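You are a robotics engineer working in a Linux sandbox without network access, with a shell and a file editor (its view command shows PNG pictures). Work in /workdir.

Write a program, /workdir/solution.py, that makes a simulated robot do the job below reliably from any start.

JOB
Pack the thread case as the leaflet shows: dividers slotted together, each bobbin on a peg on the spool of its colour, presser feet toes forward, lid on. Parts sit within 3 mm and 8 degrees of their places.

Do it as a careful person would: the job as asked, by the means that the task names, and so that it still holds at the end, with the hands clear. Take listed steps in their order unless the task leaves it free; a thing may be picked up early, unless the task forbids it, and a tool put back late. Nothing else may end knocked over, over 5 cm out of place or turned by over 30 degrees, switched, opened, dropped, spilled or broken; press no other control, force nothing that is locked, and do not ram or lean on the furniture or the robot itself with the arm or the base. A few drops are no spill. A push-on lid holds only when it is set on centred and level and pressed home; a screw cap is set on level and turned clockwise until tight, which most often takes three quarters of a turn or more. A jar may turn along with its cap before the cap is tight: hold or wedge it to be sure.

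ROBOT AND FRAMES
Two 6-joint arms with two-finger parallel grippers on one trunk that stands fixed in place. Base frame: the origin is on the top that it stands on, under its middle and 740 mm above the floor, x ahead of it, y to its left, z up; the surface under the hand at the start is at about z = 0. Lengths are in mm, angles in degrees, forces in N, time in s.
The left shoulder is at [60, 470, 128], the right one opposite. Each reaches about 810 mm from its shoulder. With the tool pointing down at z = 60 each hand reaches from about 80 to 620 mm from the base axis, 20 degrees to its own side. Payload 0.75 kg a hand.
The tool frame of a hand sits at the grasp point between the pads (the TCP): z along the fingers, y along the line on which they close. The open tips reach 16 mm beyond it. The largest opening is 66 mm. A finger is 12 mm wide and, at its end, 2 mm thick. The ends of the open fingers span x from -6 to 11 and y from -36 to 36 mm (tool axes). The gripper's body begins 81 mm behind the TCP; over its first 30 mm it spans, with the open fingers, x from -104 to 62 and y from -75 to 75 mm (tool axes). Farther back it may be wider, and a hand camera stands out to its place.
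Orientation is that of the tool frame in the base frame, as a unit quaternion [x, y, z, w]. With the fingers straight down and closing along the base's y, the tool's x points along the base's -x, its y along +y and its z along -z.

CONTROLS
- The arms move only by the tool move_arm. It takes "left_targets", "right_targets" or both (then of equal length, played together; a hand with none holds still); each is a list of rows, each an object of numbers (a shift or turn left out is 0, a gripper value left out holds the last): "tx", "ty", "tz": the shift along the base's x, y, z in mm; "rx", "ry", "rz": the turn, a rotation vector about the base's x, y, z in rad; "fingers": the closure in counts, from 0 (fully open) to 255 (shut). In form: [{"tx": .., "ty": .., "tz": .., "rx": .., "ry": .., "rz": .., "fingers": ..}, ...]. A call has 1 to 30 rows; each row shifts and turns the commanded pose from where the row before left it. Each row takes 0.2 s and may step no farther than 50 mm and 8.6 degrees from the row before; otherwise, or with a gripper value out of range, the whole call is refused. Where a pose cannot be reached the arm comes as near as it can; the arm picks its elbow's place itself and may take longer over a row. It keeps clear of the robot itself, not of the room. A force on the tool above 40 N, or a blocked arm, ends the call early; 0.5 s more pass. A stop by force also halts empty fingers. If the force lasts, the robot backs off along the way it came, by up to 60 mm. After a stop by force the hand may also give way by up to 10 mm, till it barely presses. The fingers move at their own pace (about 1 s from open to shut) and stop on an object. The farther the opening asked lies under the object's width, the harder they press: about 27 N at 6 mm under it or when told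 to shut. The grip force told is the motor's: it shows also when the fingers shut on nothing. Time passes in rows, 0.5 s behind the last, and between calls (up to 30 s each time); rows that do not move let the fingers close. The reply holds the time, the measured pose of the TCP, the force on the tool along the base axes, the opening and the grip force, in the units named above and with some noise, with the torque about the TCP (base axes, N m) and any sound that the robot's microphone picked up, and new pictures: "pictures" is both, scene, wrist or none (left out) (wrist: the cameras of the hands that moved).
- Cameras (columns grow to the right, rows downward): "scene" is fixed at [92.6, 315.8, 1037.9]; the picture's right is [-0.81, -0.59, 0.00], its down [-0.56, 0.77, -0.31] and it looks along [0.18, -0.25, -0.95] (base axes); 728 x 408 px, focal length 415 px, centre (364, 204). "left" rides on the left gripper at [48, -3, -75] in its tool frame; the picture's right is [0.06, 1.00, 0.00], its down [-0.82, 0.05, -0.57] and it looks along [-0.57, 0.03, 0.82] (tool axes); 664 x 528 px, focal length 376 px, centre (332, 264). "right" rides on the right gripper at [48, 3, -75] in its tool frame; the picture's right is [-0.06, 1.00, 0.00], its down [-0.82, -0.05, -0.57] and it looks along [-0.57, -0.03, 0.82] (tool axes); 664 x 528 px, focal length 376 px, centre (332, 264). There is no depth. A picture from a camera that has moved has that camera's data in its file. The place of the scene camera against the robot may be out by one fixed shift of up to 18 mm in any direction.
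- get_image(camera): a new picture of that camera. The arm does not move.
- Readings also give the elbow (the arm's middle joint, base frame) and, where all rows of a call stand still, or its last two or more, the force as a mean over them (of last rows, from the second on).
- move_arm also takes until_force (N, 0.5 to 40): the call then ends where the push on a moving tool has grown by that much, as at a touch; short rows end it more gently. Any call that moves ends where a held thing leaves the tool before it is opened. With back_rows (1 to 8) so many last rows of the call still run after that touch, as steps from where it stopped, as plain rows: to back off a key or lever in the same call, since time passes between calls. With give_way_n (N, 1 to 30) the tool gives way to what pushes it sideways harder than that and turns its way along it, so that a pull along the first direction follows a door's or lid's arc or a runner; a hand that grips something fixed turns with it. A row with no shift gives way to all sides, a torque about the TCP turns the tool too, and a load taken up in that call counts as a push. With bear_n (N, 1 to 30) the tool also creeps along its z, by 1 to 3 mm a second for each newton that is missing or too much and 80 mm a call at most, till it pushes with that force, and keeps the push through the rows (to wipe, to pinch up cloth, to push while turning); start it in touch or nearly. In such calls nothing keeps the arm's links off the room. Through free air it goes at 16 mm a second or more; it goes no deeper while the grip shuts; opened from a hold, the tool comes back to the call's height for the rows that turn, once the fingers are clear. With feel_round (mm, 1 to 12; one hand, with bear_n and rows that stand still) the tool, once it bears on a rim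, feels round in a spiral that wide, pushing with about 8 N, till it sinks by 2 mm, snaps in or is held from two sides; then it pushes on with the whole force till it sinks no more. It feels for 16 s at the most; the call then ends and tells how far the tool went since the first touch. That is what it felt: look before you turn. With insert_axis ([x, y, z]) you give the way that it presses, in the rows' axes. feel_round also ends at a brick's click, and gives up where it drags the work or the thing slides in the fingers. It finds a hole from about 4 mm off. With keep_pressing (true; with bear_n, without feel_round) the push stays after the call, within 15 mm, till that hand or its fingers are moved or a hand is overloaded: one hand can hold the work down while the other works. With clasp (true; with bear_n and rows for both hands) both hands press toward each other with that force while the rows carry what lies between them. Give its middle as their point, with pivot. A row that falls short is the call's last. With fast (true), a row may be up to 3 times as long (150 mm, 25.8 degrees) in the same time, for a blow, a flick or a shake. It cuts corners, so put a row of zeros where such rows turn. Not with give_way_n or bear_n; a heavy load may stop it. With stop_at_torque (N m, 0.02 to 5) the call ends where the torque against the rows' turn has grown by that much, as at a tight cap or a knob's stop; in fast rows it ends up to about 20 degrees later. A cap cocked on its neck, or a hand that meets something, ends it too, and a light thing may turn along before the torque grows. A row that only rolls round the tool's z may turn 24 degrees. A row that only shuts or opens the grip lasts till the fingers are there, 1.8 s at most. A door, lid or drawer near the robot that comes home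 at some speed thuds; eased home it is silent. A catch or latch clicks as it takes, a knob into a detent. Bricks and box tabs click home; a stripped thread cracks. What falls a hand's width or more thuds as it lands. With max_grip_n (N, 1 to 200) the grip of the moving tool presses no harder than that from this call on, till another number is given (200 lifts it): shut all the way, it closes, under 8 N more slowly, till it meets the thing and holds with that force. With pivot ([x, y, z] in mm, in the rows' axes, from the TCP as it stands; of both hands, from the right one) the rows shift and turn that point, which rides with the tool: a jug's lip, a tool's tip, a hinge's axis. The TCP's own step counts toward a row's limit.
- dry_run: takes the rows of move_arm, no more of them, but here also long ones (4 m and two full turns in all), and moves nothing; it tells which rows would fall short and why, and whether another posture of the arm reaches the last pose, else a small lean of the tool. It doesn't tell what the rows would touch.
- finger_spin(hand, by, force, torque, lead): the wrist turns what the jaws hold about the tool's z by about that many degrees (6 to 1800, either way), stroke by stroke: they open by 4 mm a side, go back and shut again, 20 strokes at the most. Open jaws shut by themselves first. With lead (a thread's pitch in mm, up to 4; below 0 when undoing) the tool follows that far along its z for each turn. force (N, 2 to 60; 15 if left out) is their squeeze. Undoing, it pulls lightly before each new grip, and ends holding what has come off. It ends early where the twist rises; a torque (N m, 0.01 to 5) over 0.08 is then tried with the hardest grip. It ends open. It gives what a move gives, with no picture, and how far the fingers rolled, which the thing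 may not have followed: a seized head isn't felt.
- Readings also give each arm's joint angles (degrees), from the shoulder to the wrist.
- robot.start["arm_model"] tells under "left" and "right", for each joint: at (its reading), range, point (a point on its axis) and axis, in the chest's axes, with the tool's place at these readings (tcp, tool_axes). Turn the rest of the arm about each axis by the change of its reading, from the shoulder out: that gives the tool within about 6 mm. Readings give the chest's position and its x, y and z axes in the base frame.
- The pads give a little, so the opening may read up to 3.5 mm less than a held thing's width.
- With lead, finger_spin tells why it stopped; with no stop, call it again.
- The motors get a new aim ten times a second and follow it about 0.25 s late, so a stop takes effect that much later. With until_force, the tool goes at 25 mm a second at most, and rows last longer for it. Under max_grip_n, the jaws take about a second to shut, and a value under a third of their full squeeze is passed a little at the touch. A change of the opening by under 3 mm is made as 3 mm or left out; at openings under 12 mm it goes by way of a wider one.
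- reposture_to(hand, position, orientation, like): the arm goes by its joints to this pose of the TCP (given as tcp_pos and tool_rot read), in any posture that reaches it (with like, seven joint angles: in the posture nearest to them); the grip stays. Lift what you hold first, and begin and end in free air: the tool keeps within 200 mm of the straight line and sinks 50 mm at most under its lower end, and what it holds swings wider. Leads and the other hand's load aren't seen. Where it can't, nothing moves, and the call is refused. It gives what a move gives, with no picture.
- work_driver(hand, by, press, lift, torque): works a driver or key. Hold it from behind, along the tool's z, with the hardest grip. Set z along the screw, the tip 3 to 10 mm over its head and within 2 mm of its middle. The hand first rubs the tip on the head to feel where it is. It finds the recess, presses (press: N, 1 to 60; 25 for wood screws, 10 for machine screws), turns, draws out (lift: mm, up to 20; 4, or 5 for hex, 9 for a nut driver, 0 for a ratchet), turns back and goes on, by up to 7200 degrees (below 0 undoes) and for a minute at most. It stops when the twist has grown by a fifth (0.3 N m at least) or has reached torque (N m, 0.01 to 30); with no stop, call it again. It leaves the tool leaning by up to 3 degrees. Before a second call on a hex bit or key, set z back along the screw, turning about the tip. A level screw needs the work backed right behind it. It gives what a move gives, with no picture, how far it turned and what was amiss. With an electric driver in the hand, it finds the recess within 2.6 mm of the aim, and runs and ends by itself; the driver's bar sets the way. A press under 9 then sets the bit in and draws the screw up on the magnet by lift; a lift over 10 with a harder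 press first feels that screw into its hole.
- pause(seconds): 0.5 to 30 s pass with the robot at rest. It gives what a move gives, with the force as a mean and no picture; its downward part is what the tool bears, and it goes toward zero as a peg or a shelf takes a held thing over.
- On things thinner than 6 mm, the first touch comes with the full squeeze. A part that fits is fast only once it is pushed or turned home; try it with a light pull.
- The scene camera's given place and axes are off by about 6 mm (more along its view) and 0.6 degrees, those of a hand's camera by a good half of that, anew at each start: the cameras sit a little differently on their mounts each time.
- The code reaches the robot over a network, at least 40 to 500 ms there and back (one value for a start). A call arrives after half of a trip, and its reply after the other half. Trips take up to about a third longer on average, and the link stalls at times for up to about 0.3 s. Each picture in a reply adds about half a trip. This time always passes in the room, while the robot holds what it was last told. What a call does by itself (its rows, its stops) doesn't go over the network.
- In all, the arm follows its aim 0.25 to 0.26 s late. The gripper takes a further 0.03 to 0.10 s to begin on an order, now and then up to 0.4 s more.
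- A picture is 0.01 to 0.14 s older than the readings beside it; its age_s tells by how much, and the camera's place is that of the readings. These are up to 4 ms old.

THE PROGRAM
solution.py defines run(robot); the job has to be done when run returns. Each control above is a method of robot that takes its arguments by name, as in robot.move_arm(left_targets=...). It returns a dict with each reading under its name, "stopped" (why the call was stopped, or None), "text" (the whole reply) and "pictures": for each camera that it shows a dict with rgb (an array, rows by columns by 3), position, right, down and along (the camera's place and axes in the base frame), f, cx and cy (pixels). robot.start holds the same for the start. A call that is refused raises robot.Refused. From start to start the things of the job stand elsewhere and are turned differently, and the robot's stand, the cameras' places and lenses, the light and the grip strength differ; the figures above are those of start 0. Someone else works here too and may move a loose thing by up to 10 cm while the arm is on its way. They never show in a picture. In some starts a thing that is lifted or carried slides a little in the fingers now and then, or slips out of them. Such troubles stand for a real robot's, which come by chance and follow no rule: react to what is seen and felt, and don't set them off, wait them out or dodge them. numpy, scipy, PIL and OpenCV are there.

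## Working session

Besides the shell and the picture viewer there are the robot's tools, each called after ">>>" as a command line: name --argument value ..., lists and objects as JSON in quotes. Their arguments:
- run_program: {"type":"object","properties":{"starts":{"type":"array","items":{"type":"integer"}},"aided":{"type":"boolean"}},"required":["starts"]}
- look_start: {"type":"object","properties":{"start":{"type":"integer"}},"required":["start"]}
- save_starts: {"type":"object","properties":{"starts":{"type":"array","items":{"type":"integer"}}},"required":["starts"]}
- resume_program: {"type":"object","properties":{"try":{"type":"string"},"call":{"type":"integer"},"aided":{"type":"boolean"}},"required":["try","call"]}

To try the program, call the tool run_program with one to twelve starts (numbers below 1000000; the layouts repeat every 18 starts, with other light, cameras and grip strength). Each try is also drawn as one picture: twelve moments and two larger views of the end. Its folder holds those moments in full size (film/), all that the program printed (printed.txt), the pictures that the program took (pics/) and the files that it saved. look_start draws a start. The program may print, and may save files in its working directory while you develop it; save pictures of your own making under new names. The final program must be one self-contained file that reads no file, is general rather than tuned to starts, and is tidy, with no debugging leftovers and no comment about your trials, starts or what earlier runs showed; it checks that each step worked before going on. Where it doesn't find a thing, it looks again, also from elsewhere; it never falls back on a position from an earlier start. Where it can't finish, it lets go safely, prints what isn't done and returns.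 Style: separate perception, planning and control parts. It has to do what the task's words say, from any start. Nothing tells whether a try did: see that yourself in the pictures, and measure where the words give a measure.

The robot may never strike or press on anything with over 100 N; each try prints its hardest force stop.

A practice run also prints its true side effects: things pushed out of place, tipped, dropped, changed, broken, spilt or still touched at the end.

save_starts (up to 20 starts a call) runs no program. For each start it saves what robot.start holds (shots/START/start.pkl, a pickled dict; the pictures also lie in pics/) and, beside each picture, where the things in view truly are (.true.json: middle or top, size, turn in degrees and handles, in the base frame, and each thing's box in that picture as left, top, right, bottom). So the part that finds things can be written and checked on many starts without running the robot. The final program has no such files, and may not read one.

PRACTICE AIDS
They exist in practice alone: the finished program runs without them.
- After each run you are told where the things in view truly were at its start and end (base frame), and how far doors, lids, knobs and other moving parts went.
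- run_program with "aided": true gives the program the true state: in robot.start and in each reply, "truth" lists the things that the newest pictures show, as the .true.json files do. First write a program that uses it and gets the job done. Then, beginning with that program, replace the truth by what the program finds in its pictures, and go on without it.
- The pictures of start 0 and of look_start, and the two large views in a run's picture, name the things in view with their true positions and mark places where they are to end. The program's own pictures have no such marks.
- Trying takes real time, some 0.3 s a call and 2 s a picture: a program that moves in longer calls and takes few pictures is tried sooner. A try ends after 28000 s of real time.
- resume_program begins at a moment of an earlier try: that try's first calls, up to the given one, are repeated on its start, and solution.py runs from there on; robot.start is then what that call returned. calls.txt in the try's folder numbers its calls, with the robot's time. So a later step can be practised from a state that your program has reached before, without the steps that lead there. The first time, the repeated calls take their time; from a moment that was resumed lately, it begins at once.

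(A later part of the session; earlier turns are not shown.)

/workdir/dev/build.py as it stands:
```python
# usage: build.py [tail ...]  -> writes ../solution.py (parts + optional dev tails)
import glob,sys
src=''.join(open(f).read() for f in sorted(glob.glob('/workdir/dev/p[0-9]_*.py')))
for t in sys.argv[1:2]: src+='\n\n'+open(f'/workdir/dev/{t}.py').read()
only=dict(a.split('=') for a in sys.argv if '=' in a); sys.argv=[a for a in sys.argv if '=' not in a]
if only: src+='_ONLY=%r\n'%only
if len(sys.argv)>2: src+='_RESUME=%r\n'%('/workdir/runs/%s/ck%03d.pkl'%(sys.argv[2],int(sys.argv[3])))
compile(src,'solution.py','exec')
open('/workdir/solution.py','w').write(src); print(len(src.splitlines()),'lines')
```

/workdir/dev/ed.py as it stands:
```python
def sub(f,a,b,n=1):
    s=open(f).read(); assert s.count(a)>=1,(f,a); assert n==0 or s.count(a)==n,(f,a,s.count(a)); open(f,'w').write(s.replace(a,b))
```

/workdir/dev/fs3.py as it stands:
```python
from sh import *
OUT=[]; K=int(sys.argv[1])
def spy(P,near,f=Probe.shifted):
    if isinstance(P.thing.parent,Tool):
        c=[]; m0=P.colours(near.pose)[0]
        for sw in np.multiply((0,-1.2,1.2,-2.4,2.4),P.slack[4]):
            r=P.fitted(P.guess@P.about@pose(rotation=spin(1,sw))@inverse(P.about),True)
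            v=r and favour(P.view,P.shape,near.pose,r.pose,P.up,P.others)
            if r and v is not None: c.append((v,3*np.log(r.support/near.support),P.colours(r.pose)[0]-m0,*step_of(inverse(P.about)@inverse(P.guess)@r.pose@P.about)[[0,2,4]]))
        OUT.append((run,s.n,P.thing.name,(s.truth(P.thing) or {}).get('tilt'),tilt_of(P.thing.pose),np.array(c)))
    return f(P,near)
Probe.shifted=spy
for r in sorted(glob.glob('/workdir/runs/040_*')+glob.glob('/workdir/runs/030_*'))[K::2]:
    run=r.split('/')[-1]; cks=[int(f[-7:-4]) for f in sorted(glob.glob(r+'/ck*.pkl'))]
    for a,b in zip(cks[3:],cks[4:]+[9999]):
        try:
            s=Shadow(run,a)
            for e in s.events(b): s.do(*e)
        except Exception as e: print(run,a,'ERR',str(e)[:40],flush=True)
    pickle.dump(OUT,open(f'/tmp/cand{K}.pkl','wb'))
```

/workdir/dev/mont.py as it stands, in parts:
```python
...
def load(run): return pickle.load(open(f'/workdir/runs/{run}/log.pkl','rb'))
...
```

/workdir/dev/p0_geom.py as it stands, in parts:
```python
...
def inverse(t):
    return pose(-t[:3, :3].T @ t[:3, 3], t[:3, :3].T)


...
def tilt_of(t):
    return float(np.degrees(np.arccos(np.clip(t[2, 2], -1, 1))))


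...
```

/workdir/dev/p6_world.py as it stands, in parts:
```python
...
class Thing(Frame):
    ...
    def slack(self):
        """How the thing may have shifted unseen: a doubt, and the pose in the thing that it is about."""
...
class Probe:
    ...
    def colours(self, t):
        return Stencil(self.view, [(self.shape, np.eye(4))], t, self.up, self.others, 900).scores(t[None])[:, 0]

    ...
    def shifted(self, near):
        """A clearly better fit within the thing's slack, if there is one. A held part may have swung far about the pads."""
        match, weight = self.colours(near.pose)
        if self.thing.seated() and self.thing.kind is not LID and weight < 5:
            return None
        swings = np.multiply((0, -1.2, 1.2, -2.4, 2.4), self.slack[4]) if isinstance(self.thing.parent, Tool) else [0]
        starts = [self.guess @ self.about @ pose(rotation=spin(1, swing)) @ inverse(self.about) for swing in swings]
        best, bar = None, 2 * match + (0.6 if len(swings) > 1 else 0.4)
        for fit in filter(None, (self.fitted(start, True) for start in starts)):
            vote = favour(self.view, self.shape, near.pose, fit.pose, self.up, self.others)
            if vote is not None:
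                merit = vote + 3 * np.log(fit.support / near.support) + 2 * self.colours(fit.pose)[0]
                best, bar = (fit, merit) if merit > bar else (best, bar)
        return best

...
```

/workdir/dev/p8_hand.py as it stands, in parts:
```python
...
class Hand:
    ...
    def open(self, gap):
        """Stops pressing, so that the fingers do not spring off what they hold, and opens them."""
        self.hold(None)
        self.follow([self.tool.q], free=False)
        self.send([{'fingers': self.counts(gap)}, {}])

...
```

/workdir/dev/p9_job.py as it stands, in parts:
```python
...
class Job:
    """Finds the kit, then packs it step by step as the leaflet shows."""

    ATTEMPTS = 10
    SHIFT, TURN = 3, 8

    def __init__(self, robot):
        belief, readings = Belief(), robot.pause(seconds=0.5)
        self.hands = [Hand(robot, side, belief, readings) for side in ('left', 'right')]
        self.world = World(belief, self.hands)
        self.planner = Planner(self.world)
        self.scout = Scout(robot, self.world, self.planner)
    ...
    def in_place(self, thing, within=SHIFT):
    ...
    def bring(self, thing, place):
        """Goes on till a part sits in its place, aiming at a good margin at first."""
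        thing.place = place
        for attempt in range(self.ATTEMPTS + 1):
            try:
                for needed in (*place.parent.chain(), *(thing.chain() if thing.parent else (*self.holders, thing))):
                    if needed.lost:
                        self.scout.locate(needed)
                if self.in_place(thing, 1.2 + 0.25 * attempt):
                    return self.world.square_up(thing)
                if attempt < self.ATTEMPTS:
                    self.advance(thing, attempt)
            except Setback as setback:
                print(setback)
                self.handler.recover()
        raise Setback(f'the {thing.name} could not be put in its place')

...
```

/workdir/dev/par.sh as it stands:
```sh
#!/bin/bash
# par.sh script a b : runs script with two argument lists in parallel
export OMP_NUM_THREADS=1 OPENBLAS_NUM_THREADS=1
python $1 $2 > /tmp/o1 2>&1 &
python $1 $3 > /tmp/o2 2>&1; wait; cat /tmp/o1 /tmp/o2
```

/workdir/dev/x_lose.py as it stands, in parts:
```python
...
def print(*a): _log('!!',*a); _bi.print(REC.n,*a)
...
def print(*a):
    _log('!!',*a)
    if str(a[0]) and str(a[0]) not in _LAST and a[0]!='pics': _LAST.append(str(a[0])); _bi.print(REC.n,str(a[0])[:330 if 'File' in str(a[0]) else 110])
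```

```bash
cd /workdir/dev; cat > fs4.py <<'E'
import pickle,numpy as np
D=sum((pickle.load(open(f'/tmp/cand{k}.pkl','rb')) for k in (0,1)),[])
print(len(D),len({d[0] for d in D}))
for run,n,nm,tt,bt,c in D:
    if not len(c): continue
    v,s,dc,x,z,r=c.T
    old=v+s+2*dc; new=2.2*(v+2*dc)+s-np.minimum(abs(r)/15,.8)
    if old.max()>.6 or new.max()>.9:
        i=new.argmax() if new.max()>.9 else old.argmax()
        print(run[1:].replace('_start',':'),n,nm,'t',tt,'%.0f'%bt,'old %.1f new %.1f'%(old.max(),new.max()),'v%.2f s%.2f c%.2f x%.0f z%.0f r%.0f'%tuple(c[i]))
E
sleep 400; pgrep -f fs3.py; python fs4.py | sed 's/\b0\././g'
```

```text
12220
12222
12223
1075 20
30:127 355 gold foot t 0 0 old .7 new 1.0 v0.31 s0.44 c0.00 x1 z1 r-1
30:127 356 gold foot t 0 0 old 1.2 new 1.7 v0.46 s0.67 c0.01 x0 z4 r-1
30:132 334 gold foot t 1 0 old 2.5 new .7 v-.21 s3.38 c-.32 x4 z-2 r-17
30:132 339 gold foot t 2 0 old 1.1 new -.8 v-.20 s1.94 c-.33 x5 z1 r-23
30:132 369 white foot t 1 0 old .8 new 1.4 v0.50 s0.20 c0.03 x0 z-2 r0
30:132 370 white foot t 0 0 old .6 new 1.1 v0.42 s0.14 c0.02 x0 z-1 r-0
30:142 332 gold foot t 2 1 old .9 new .9 v-.05 s0.75 c0.08 x2 z-3 r1
30:142 333 gold foot t 2 0 old 1.0 new 1.2 v0.16 s0.73 c0.05 x0 z-2 r2
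40:216 215 purple spool t 2 0 old 2.7 new 3.4 v0.40 s2.06 c0.14 x1 z3 r-2
40:216 216 purple spool t 1 1 old 2.8 new 3.3 v0.42 s2.18 c0.08 x1 z3 r-2
40:216 332 purple bobbin t 0 1 old .9 new 1.8 v0.52 s0.12 c0.13 x-1 z2 r1
40:218 211 peg t 4 1 old .7 new -.3 v-.08 s0.76 c-.01 x2 z-4 r-13
40:218 218 peg t 2 1 old 1.2 new .9 v0.32 s0.94 c-.05 x2 z-3 r-8
40:220 218 peg t 3 1 old .8 new -.0 v0.23 s0.75 c-.11 x-0 z6 r-21
40:220 377 gold foot t 1 0 old 1.0 new .1 v-.07 s1.09 c-.02 x0 z-3 r-20
40:220 401 white foot t 0 0 old 1.0 new 1.5 v0.51 s0.45 c0.01 x0 z-1 r-1
40:220 419 black foot t None 0 old .8 new .9 v0.11 s0.57 c0.04 x-0 z5 r-0
40:220 420 black foot t None 0 old 1.3 new 2.3 v0.51 s0.40 c0.19 x-0 z5 r-0
40:220 426 black foot t None 0 old .9 new .5 v-.22 s1.20 c-.02 x-1 z-3 r2
40:222 347 purple bobbin t 0 0 old 1.5 new 1.0 v0.00 s1.26 c0.13 x1 z-3 r-36
40:222 354 purple bobbin t 0 0 old 3.6 new 2.4 v0.01 s3.83 c-.14 x2 z1 r34
40:222 359 purple bobbin t 0 0 old 1.9 new 1.7 v-.07 s1.32 c0.31 x2 z-4 r-29
40:222 457 gold foot t 1 1 old .6 new -.3 v-.12 s0.92 c-.08 x4 z-6 r-9
40:222 525 lid t None 1 old 3.5 new 3.0 v-.08 s3.31 c0.15 x-1 z0 r-11
40:222 526 lid t None 0 old 2.8 new 2.3 v0.27 s2.56 c-.03 x1 z0 r-11
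40:222 530 lid t None 0 old 4.6 new 4.3 v0.07 s4.19 c0.17 x1 z0 r-12
40:222 531 lid t None 0 old 3.4 new 3.1 v0.09 s2.93 c0.17 x1 z0 r-12
40:224 330 purple bobbin t 1 0 old 1.4 new .3 v-.09 s1.57 c-.06 x0 z2 r-35
40:224 499 black foot t 3 3 old .8 new 1.1 v0.11 s0.45 c0.13 x-1 z2 r-2
40:224 500 black foot t 3 3 old .7 new .6 v0.15 s0.70 c-.06 x-2 z-1 r6
40:224 544 lid t None 1 old 3.3 new 3.2 v-.05 s2.82 c0.25 x-0 z0 r9
40:224 545 lid t None 1 old 3.4 new 3.4 v0.09 s2.86 c0.21 x-0 z-0 r9
40:224 574 lid t None 0 old 1.8 new 1.6 v0.02 s1.79 c-.00 x0 z0 r-4
40:224 575 lid t None 0 old 2.1 new 1.9 v0.10 s1.98 c-.01 x0 z0 r-4
30:130 260 teal bobbin t 0 0 old .8 new .2 v0.18 s0.60 c-.00 x-0 z-0 r-14
30:130 261 teal bobbin t 0 0 old .9 new .8 v0.53 s0.43 c-.01 x0 z-1 r-16
30:130 370 gold foot t 2 1 old 1.2 new 1.7 v0.33 s0.63 c0.11 x-0 z6 r-2
30:130 371 gold foot t 2 0 old 1.5 new 2.3 v0.63 s0.77 c0.05 x-1 z7 r-2
30:130 409 black foot t None 0 old 1.6 new 1.8 v-.01 s1.22 c0.19 x-0 z3 r3
30:130 410 black foot t None 0 old 1.8 new 3.0 v0.80 s0.80 c0.11 x-0 z1 r-1
30:134 298 purple bobbin t 2 1 old .5 new 1.1 v0.48 s-.15 c0.08 x-2 z3 r-2
30:134 354 pin tin t 1 0 old .5 new .9 v0.20 s0.15 c0.09 x0 z-0 r1
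30:134 429 black foot t 1 1 old .7 new .4 v0.09 s0.54 c0.05 x2 z3 r-8
30:143 362 black foot t 2 0 old 2.0 new 3.3 v0.66 s0.80 c0.28 x-0 z6 r3
30:143 363 black foot t 2 0 old 1.8 new 3.0 v0.51 s0.71 c0.31 x-0 z7 r3
40:217 220 peg t 1 1 old .6 new 1.1 v0.40 s-.43 c0.33 x4 z-4 r-26
40:217 221 peg t 1 0 old .6 new .1 v0.25 s0.37 c-.00 x3 z-3 r-25
40:217 242 peg t 66 0 old 1.5 new .8 v0.14 s1.32 c-.00 x4 z-1 r43
40:217 247 peg t 66 0 old 3.4 new 3.3 v-.03 s3.13 c0.17 x0 z-7 r7
40:217 248 peg t 66 0 old 2.7 new 2.6 v0.05 s2.23 c0.16 x-2 z0 r7
40:217 300 peg t 1 0 old 3.0 new 3.6 v0.06 s2.55 c0.21 x-2 z-3 r-1
40:217 313 peg t 3 0 old .9 new 1.4 v0.42 s0.40 c0.06 x1 z-2 r2
40:217 412 purple bobbin t 2 0 old .9 new .6 v0.17 s0.51 c0.11 x1 z-2 r-13
40:219 296 peg t 0 0 old .9 new .5 v0.27 s0.71 c-.02 x4 z-6 r-10
40:219 532 white foot t 1 0 old .9 new 1.7 v0.78 s0.12 c0.00 x0 z0 r-1
40:221 316 peg t 1 1 old .6 new 1.0 v0.13 s-.08 c0.23 x1 z-4 r-3
40:221 317 peg t 0 0 old 1.7 new 2.4 v0.18 s0.92 c0.24 x-1 z-2 r0
40:221 318 peg t 1 0 old 1.7 new 1.7 v0.04 s1.44 c0.09 x-0 z-3 r3
40:221 331 peg t 3 0 old .9 new .8 v0.06 s0.35 c0.23 x-3 z2 r-10
40:221 335 peg t 3 0 old 1.1 new .6 v0.04 s0.90 c0.10 x-2 z-1 r-12
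40:221 360 peg t 1 0 old 1.1 new 1.1 v-.12 s1.04 c0.10 x3 z-6 r-2
40:221 594 gold foot t 3 0 old 1.9 new 2.6 v0.25 s1.12 c0.26 x2 z4 r-3
40:221 595 gold foot t 3 0 old 2.9 new 4.4 v0.42 s1.56 c0.47 x0 z3 r2
40:223 224 peg t 0 0 old 1.1 new .8 v0.38 s0.71 c0.02 x3 z-4 r-12
40:223 232 peg t 1 0 old 1.7 new 2.5 v0.47 s0.71 c0.24 x-1 z4 r5
40:223 233 peg t 1 0 old 1.1 new 1.7 v0.34 s0.32 c0.22 x-1 z4 r5
40:223 403 gold foot t 1 0 old 1.3 new .2 v0.01 s1.60 c-.13 x3 z-4 r-29
40:223 404 gold foot t 0 0 old .9 new -.1 v-.01 s1.07 c-.08 x2 z-3 r-29
40:223 435 gold foot t 1 0 old 1.0 new -.1 v-.09 s1.32 c-.10 x2 z-0 r-29
40:226 148 teal spool t 5 1 old 2.5 new 2.9 v0.23 s2.06 c0.12 x1 z-2 r-3
40:226 149 teal spool t 4 0 old 2.9 new 3.3 v0.29 s2.41 c0.10 x1 z-2 r-4
40:226 339 pin tin t None 0 old 3.8 new 3.3 v-.14 s3.51 c0.22 x-7 z-6 r36
40:226 340 pin tin t None 0 old 3.1 new 2.5 v-.11 s2.99 c0.12 x-1 z-10 r32
40:226 422 black foot t None 0 old .9 new .7 v-.03 s0.76 c0.07 x-1 z3 r5
```

```bash
cd /workdir/dev; pkill -f fs3.py; X="BRING|settle|true-est|opening|m case [.-]|spool [.]"; ./lg 040_start217 219 268 "$X" | cut -c1-100; echo; ./lg 040_start226 330 353 "$X" | cut -c1-100; python show.py 040_start217 0.6 221:peg 242:peg 247:peg 248:peg; cp ../v/a.png ../v/b.png;  python show.py 040_start226 0.6 338:tin 339:tin 340:tin 341:tin || python show.py 040_start226 0.6 339:tin 340:tin; python -c "
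import cv2,numpy as np
a,b=cv2.imread('../v/a.png'),cv2.imread('../v/b.png'); w=max(a.shape[1],b.shape[1]); cv2.imwrite('../v/c.png',np.vstack([np.pad(x,((0,0),(0,w-x.shape[1]),(0,0))) for x in (b,a)]))"
```

```text
219 m peg .33 07 w33 [-.2 .7 .7 1.3 -.3 0]
219 m case .35 .43 w4 [-.2 -.2 .4 0 0 0]
219 m teal spool .32 .61 w37 [-.1 -.5 .2 -.4 -.1 0]
220 m peg False .40 .46 w30 SHIFT .34/121>.40/76 
220 m case .33 .47 w3 [0 0 0 0 0 0]
220 m teal spool .31 .64 w28 [-.3 -.2 .2 -.2 0 0]
221 m peg .33 -.14 w31 SHIFT .28/121>.33/111 [4.5 -4.5 4.4 -18.0 -17.8 .5]
222 m peg .30 .29 w31 [-.1 -.1 .2 -.3 .3 0]
222 m case .43 .64 w5 [0 .2 -.2 0 0 -.1]
222 m teal spool .31 .46 w8 [.1 0 0 0 0 0]
223 m peg .29 .37 w30 [0 -.1 .4 -.2 0 0]
223 m case .41 .65 w4 [0 .1 -.1 0 0 0]
223 m teal spool .29 .38 w8 [.1 0 .1 0 0 0]
227 g miss [4.3 -.9 6.8] F [5.0 -6.9 12.4]
227 peck failed [0 0]
229 g miss [.7 -1.7 6.1] F [1.7 -2.3 10.7]
229 peck failed [0 0]
233 g miss [1.7 -1.4 3.9] F [2.3 -6.0 9.3]
233 peck failed [.9 .6]
235 g miss [1.0 -.5 3.4] F [4.8 -4.8 9.8]
235 peck failed [-.9 -.6]
237 g miss [1.1 -1.1 1.9] F [5.0 -9.7 8.3]
238 g miss [3.7 -1.5 10.1] F [5.9 -9.6 14.8]
239 g miss [.2 -.4 -1.8] F [.8 .3 -5.8]
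239 !! the peg does not go home
241 g miss [0 1.1 1.6] F [-1.1 3.5 -5.7]
241 FAULT shift case 70 -23 0 peg
242 m peg False .30 .12 w30 SHIFT .15/117>.30/86 
242 m case False .24 .14 w6 SHIFT 06/320>.24/320 FAR 
242 !! the case is not where it was
244 g miss [-.6 .7 -2.6] F [-1.2 3.4 -4.0]
245 m case .43 .61 w2 [-1.4 -.3 .8 .1 0 1.9]
245 find case 1 .71 [(.71, 217, -27, 0)]
246 m case .43 .60 w10 [.7 -1.5 -.2 .3 0 1.0]
246 find case 1 .89 [(.89, 215, -27, 0)]
247 m peg False .27 05 w33 SHIFT .11/111>.27/143 
248 m peg False .24 05 w34 SHIFT .11/109>.24/143 
249 m peg False .11 -.18 w31 
253 g miss [-.1 -.3 1.5] F [0 -2.7 3.4]
257 m peg .24 03 w40 [-.9 -.7 .1 0 0 0]
257 put off [-.5 -.2 0 0 0]
257 PICK peg left cost .3 [309.5 99.8 -.7] grip [0 0 23.7] 0 lean 0 to teal spool
258 m peg .37 09 w40 [1.3 -.3 -.3 -.1 -.3 0]
259 m peg .36 .11 w40 [.6 0 -1.0 0 0 0]
262 STOPPED stopped in row 3 (left hand): the held thing left the tool; the commanded pose is now th
262 !! the left arm stopped: stopped in row 3 (left hand): the held thing left the tool; the command
265 g miss [-.7 1.5 -2.6] F [.4 .2 -5.1]
266 find peg 1 .55 [(.55, 308, 123, 66), (0, 592, 161, 0), (06, 572, 151, 120)]
267 find peg 1 .67 [(.67, 309, 123, 66), (.37, 306, 127, 90), (.3, 309, 87, 120)]
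267 PICK peg left cost 6.2 [309.4 122.5 2.3] grip [0 0 23.7] 0 lean 14 to teal spool
268 m peg .37 .67 w40 [-.4 -.9 2.2 -.1 -.2 .1]

330 m pin tin .59 .53 w40 [1.1 .2 1.0 -.1 -.1 0]
333 g miss [.1 -.3 -.5] F [-.8 -.6 -6.6]
333 picked gap 44.8 [.6 .2 .4 0 -.1 0]
333 FAULT shift case 83 24 -0 pin tin
333 !! the pin tin cannot be set down as it is held
335 g miss [-.7 .3 -1.3] F [-1.9 .8 -6.7]
335 !! the pin tin cannot be set down as it is held
337 g miss [-.9 -.4 -1.0] F [-1.0 1.2 -7.6]
338 m pin tin .65 .53 w33 [.5 .3 .7 .3 0 0]
339 m pin tin False .46 06 w36 SHIFT .19/218>.46/137 
340 m pin tin False .30 04 w37 SHIFT .16/217>.30/290 
341 m pin tin .17 -.28 w33 [0 -.1 0 0 -.2 0]
342 m pin tin False .10 -.38 w33 
347 g miss [-4.0 -.3 -.3] F [-5.1 -4.0 10.1]
351 m pin tin False .34 09 w40 SHIFT .28/125>.34/132 
351 !! the pin tin is not where it was
352 g miss [1.5 1.0 -.7] F [-.1 -.4 -5.7]
353 find pin tin 1 .57 [(.57, 131, -114, 90), (.49, 120, -130, 180)]
```

View /workdir/v/c.png

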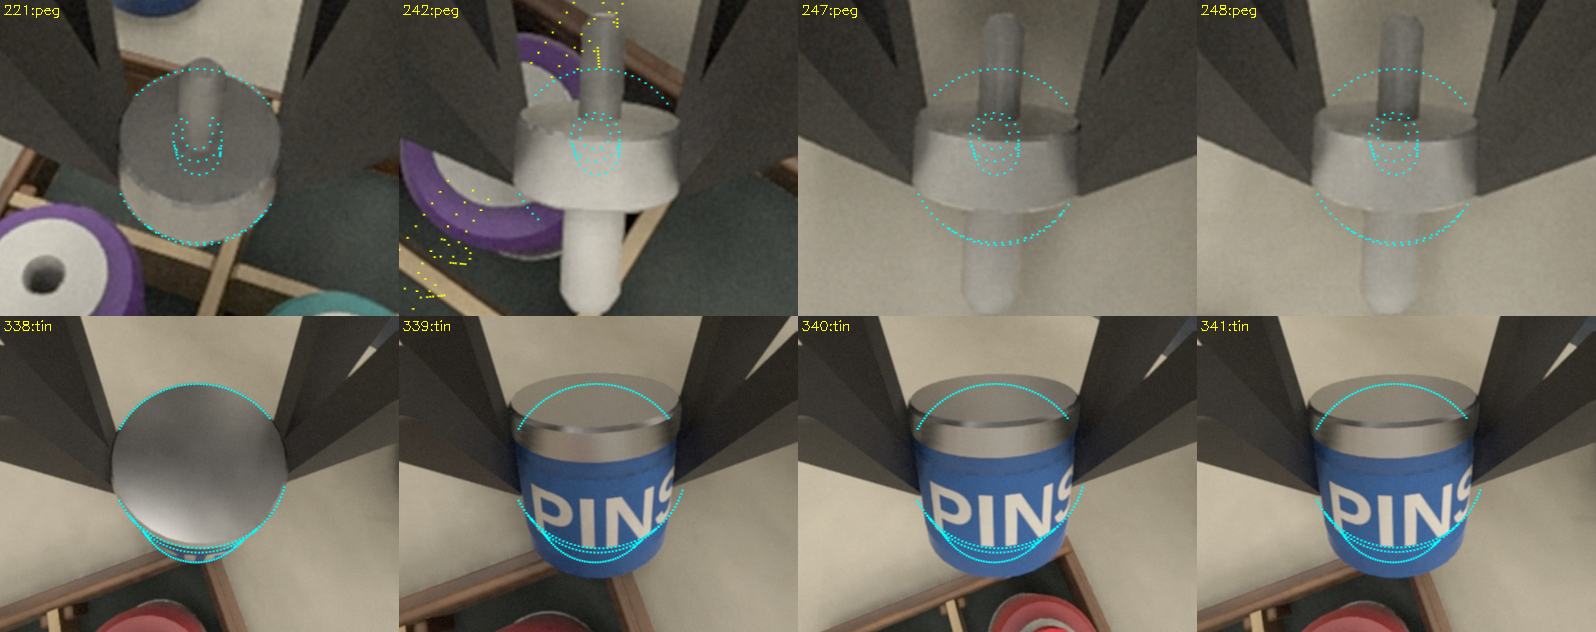

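```bash
cd /workdir/dev; cat > t.py <<'E'
from ed import sub
sub('p6_world.py', '''        """A clearly better fit within the thing's slack, if there is one. A held part may have swung far about the pads."""
''', '''        """A clearly better fit within the thing's slack, if there is one.

        A held part may have swung far about the pads, but seldom does. Its few edges tell less than its colours.
        """
''')
sub('p6_world.py', '''        swings = np.multiply((0, -1.2, 1.2, -2.4, 2.4), self.slack[4]) if isinstance(self.thing.parent, Tool) else [0]
''', '''        held = isinstance(self.thing.parent, Tool)
        swings = np.multiply((0, -1.2, 1.2, -2.4, 2.4), self.slack[4]) if held else [0]
''')
sub('p6_world.py', '''        best, bar = None, 2 * match + (0.6 if len(swings) > 1 else 0.4)
''', '''        best, (bar, trust) = None, (0.9, 2.2) if held else (0.4, 1)
''')
sub('p6_world.py', '''                merit = vote + 3 * np.log(fit.support / near.support) + 2 * self.colours(fit.pose)[0]
''', '''                merit = trust * (vote + 2 * (self.colours(fit.pose)[0] - match)) + 3 * np.log(fit.support / near.support)
                merit -= held * min(tilt_of(inverse(self.guess) @ fit.pose) / 15, 0.8)
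''')
sub('p9_job.py', 'ATTEMPTS = 10', 'ATTEMPTS = 15')
sub('p9_job.py', 'self.in_place(thing, 1.2 + 0.25 * attempt)', 'self.in_place(thing, min(1.2 + 0.25 * attempt, self.SHIFT))')
E
python t.py; X="BRING|settle|true-est|opening|m case [.-]|spool [.]"; ./lg 040_start221 470 500 "$X" | cut -c1-100; echo; ./lg 040_start5037 449 470 "$X" | cut -c1-110; echo; ./lg 040_start224 340 352 "$X" | cut -c1-100
```

```text
473 m foot block .44 .78 w40 [-.4 -.7 .2 0 0 .1]
473 put off [.1 0 0 0 .1]
473 PICK foot block left cost .8 [130.0 70.1 .2] grip [0 0 31.0] 90 lean 0 to case
475 m foot block .52 .75 w40 [1.6 -.1 0 -.3 -.2 .1]
476 m foot block .52 .61 w40 [.5 -.4 -.2 -.1 -.1 0]
479 g miss [0 0 -2.2] F [.1 0 -6.8]
479 picked gap 58.6 [0 .2 -.4 .3 0 0]
480 STOPPED stopped in row 7 (left hand): the held thing left the tool; the commanded pose is now th
480 SOUND heard: thud
480 !! the left arm stopped: stopped in row 7 (left hand): the held thing left the tool; the command
483 find foot block 1 .42 [(.42, 257, 271, 90), (.4, 267, 271, 90), (.37, 269, 293, 180)]
484 find foot block 1 00 [(.35, 279, 302, 90), (.34, 262, 304, 180), (.27, 277, 302, 90)]
484 find foot block 1 .50 [(.5, 261, 271, 90), (.5, 261, 271, 90), (.14, 464, 51, 180)]
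485 find foot block 1 00 [(.29, 236, 307, 90)]
485 find foot block 1 .49 [(.49, 262, 272, 90), (.49, 262, 272, 90), (.13, 464, 51, 180)]
486 find foot block 1 00 [(.19, 264, 313, 90)]
487 find foot block 2 .49 [(.49, 262, 273, 90), (.49, 262, 273, 90)]
488 find foot block 1 00 [(.29, 267, 325, 90), (.16, 254, 324, 180)]
488 find foot block 2 .50 [(.5, 262, 273, 90), (.5, 262, 273, 90)]
489 find foot block 1 .61 [(.61, 261, 334, 180), (.51, 279, 335, 90), (.24, 273, 338, 90)]
489 PICK foot block left cost 69.7 [259.3 335.4 54.2] grip [0 0 16.0] 0 lean 45 to table
490 m bobbin strip .49 .84 w0 [-.2 -4.8 -2.2 -.7 0 .6]
490 m foot block False 04 -.41 w19 
490 !! the foot block is not where it was
491 g miss [0 0 -1.3] F [-.2 -.7 -6.1]
492 find foot block 1 .92 [(.92, 102, 102, 0)]
493 find foot block 1 1.23 [(1.23, 106, 103, 0)]
493 PICK foot block left cost .9 [106.2 103.3 .1] grip [0 0 34.0] 90 lean 0 to case
494 m foot block .48 .78 w40 [1.2 -.2 -.3 .1 -.2 -.1]
495 m foot block .53 .73 w40 [.2 -.5 .4 0 0 .1]
498 g miss [-.4 .3 -2.4] F [.3 -.3 -6.3]
498 picked gap 58.3 [0 -.2 -.2 .1 0 0]
499 m foot block .36 .40 w37 [.1 -.2 0 0 -.1 .2]
499 m case .54 .43 w1 [-1.9 .2 -.3 -.1 .1 -.3]
500 m foot block .45 .50 w37 [0 0 0 0 0 0]
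500 m case .53 .40 w1 [.2 -.3 -.4 .1 0 .1]

449 STOPPED stopped in row 6 (right hand): the held thing left the tool; the commanded pose is now the measure
449 SOUND heard: thud
449 !! the right arm stopped: stopped in row 6 (right hand): the held thing left the tool; the commanded pose 
452 find black foot 1 .93 [(.93, 267, -175, 101)]
453 find black foot 1 1.00 [(1.0, 267, -174, 101)]
457 g miss [-.8 .7 -1.1] F [-6.2 -4.6 2.0]
457 !! no way to take the black foot to its place
460 g miss [.2 -.2 -1.8] F [-.2 -1.3 -6.1]
461 find black foot 1 .77 [(.77, 332, -178, 101)]
462 find black foot 1 .76 [(.76, 332, -177, 101)]
462 PICK black foot right cost 36.3 [331.3 -177.5 16.6] grip [0 5.4 20.0] 90 lean 11 to table
463 m black foot .45 .56 w40 [.1 -.3 -.3 .1 -.2 0]
464 m black foot .46 .55 w40 [-.2 .1 -.2 -.2 0 .1]
468 g miss [-1.1 -1.3 -1.5] F [.1 -.1 -5.8]
468 picked gap 7.8 [0 .9 -.5 0 0 0]
469 m black foot .43 .56 w19 [-.1 .4 .3 1.1 .2 -.1]
470 m black foot .45 .58 w19 [0 .1 0 .1 0 0]

340 g miss [.4 -2.1 2.2] F [4.1 -9.5 -1.8]
341 g miss [.1 -1.2 3.9] F [1.9 -5.3 2.9]
342 m purple bobbin .16 .15 w29 [0 .1 -.5 .9 .2 0]
342 m case .45 .56 w3 [.5 .3 -.5 0 .1 0]
342 m purple spool .14 .23 w3 [-.1 -.1 .1 0 0 0]
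342 m peg None .10 02 w0 
346 m case .47 .58 w14 [-.5 -.3 .3 0 0 0]
346 m purple spool .20 .10 w11 [0 0 -.1 0 0 0]
346 m peg None 00 .54 w0 
346 m purple bobbin False .16 -.27 w38 
346 !! the purple bobbin is not where it was
347 find purple bobbin 1 .92 [(.92, 314, -77, 1)]
348 find purple bobbin 1 .83 [(.83, 314, -76, 1)]
349 PICK foot block right cost 7.5 [54.6 -311.7 1.8] grip [0 0 34.0] 90 lean 45 to case
351 m foot block .51 .52 w40 [.4 .1 -1.2 .6 .3 0]
352 m foot block .51 .39 w40 [-.2 0 .2 0 .1 0]
```

```bash
cd /workdir/dev; mkdir -p ../bak/m; python build.py; cp p[0-9]_*.py ../solution.py ../bak/m/; awk 'length>128' ../solution.py; cat x_rec.py > x_quiet.py; tail -4 x_lose.py >> x_quiet.py; python build.py x_quiet; ./par.sh sim.py 13:5:sm 9:6:ds 2>&1 | tail -30 | cut -c1-600
```

```text
2579 lines
2742 lines
13:5:sm OK 403c 199s 255 moved case; 255 the case is not where it was; 326 slid white foot; 362 moved case; 368 slid lid; 402 The thread case is packed.
9:6:ds OK 380c 186s 379 The thread case is packed.
```

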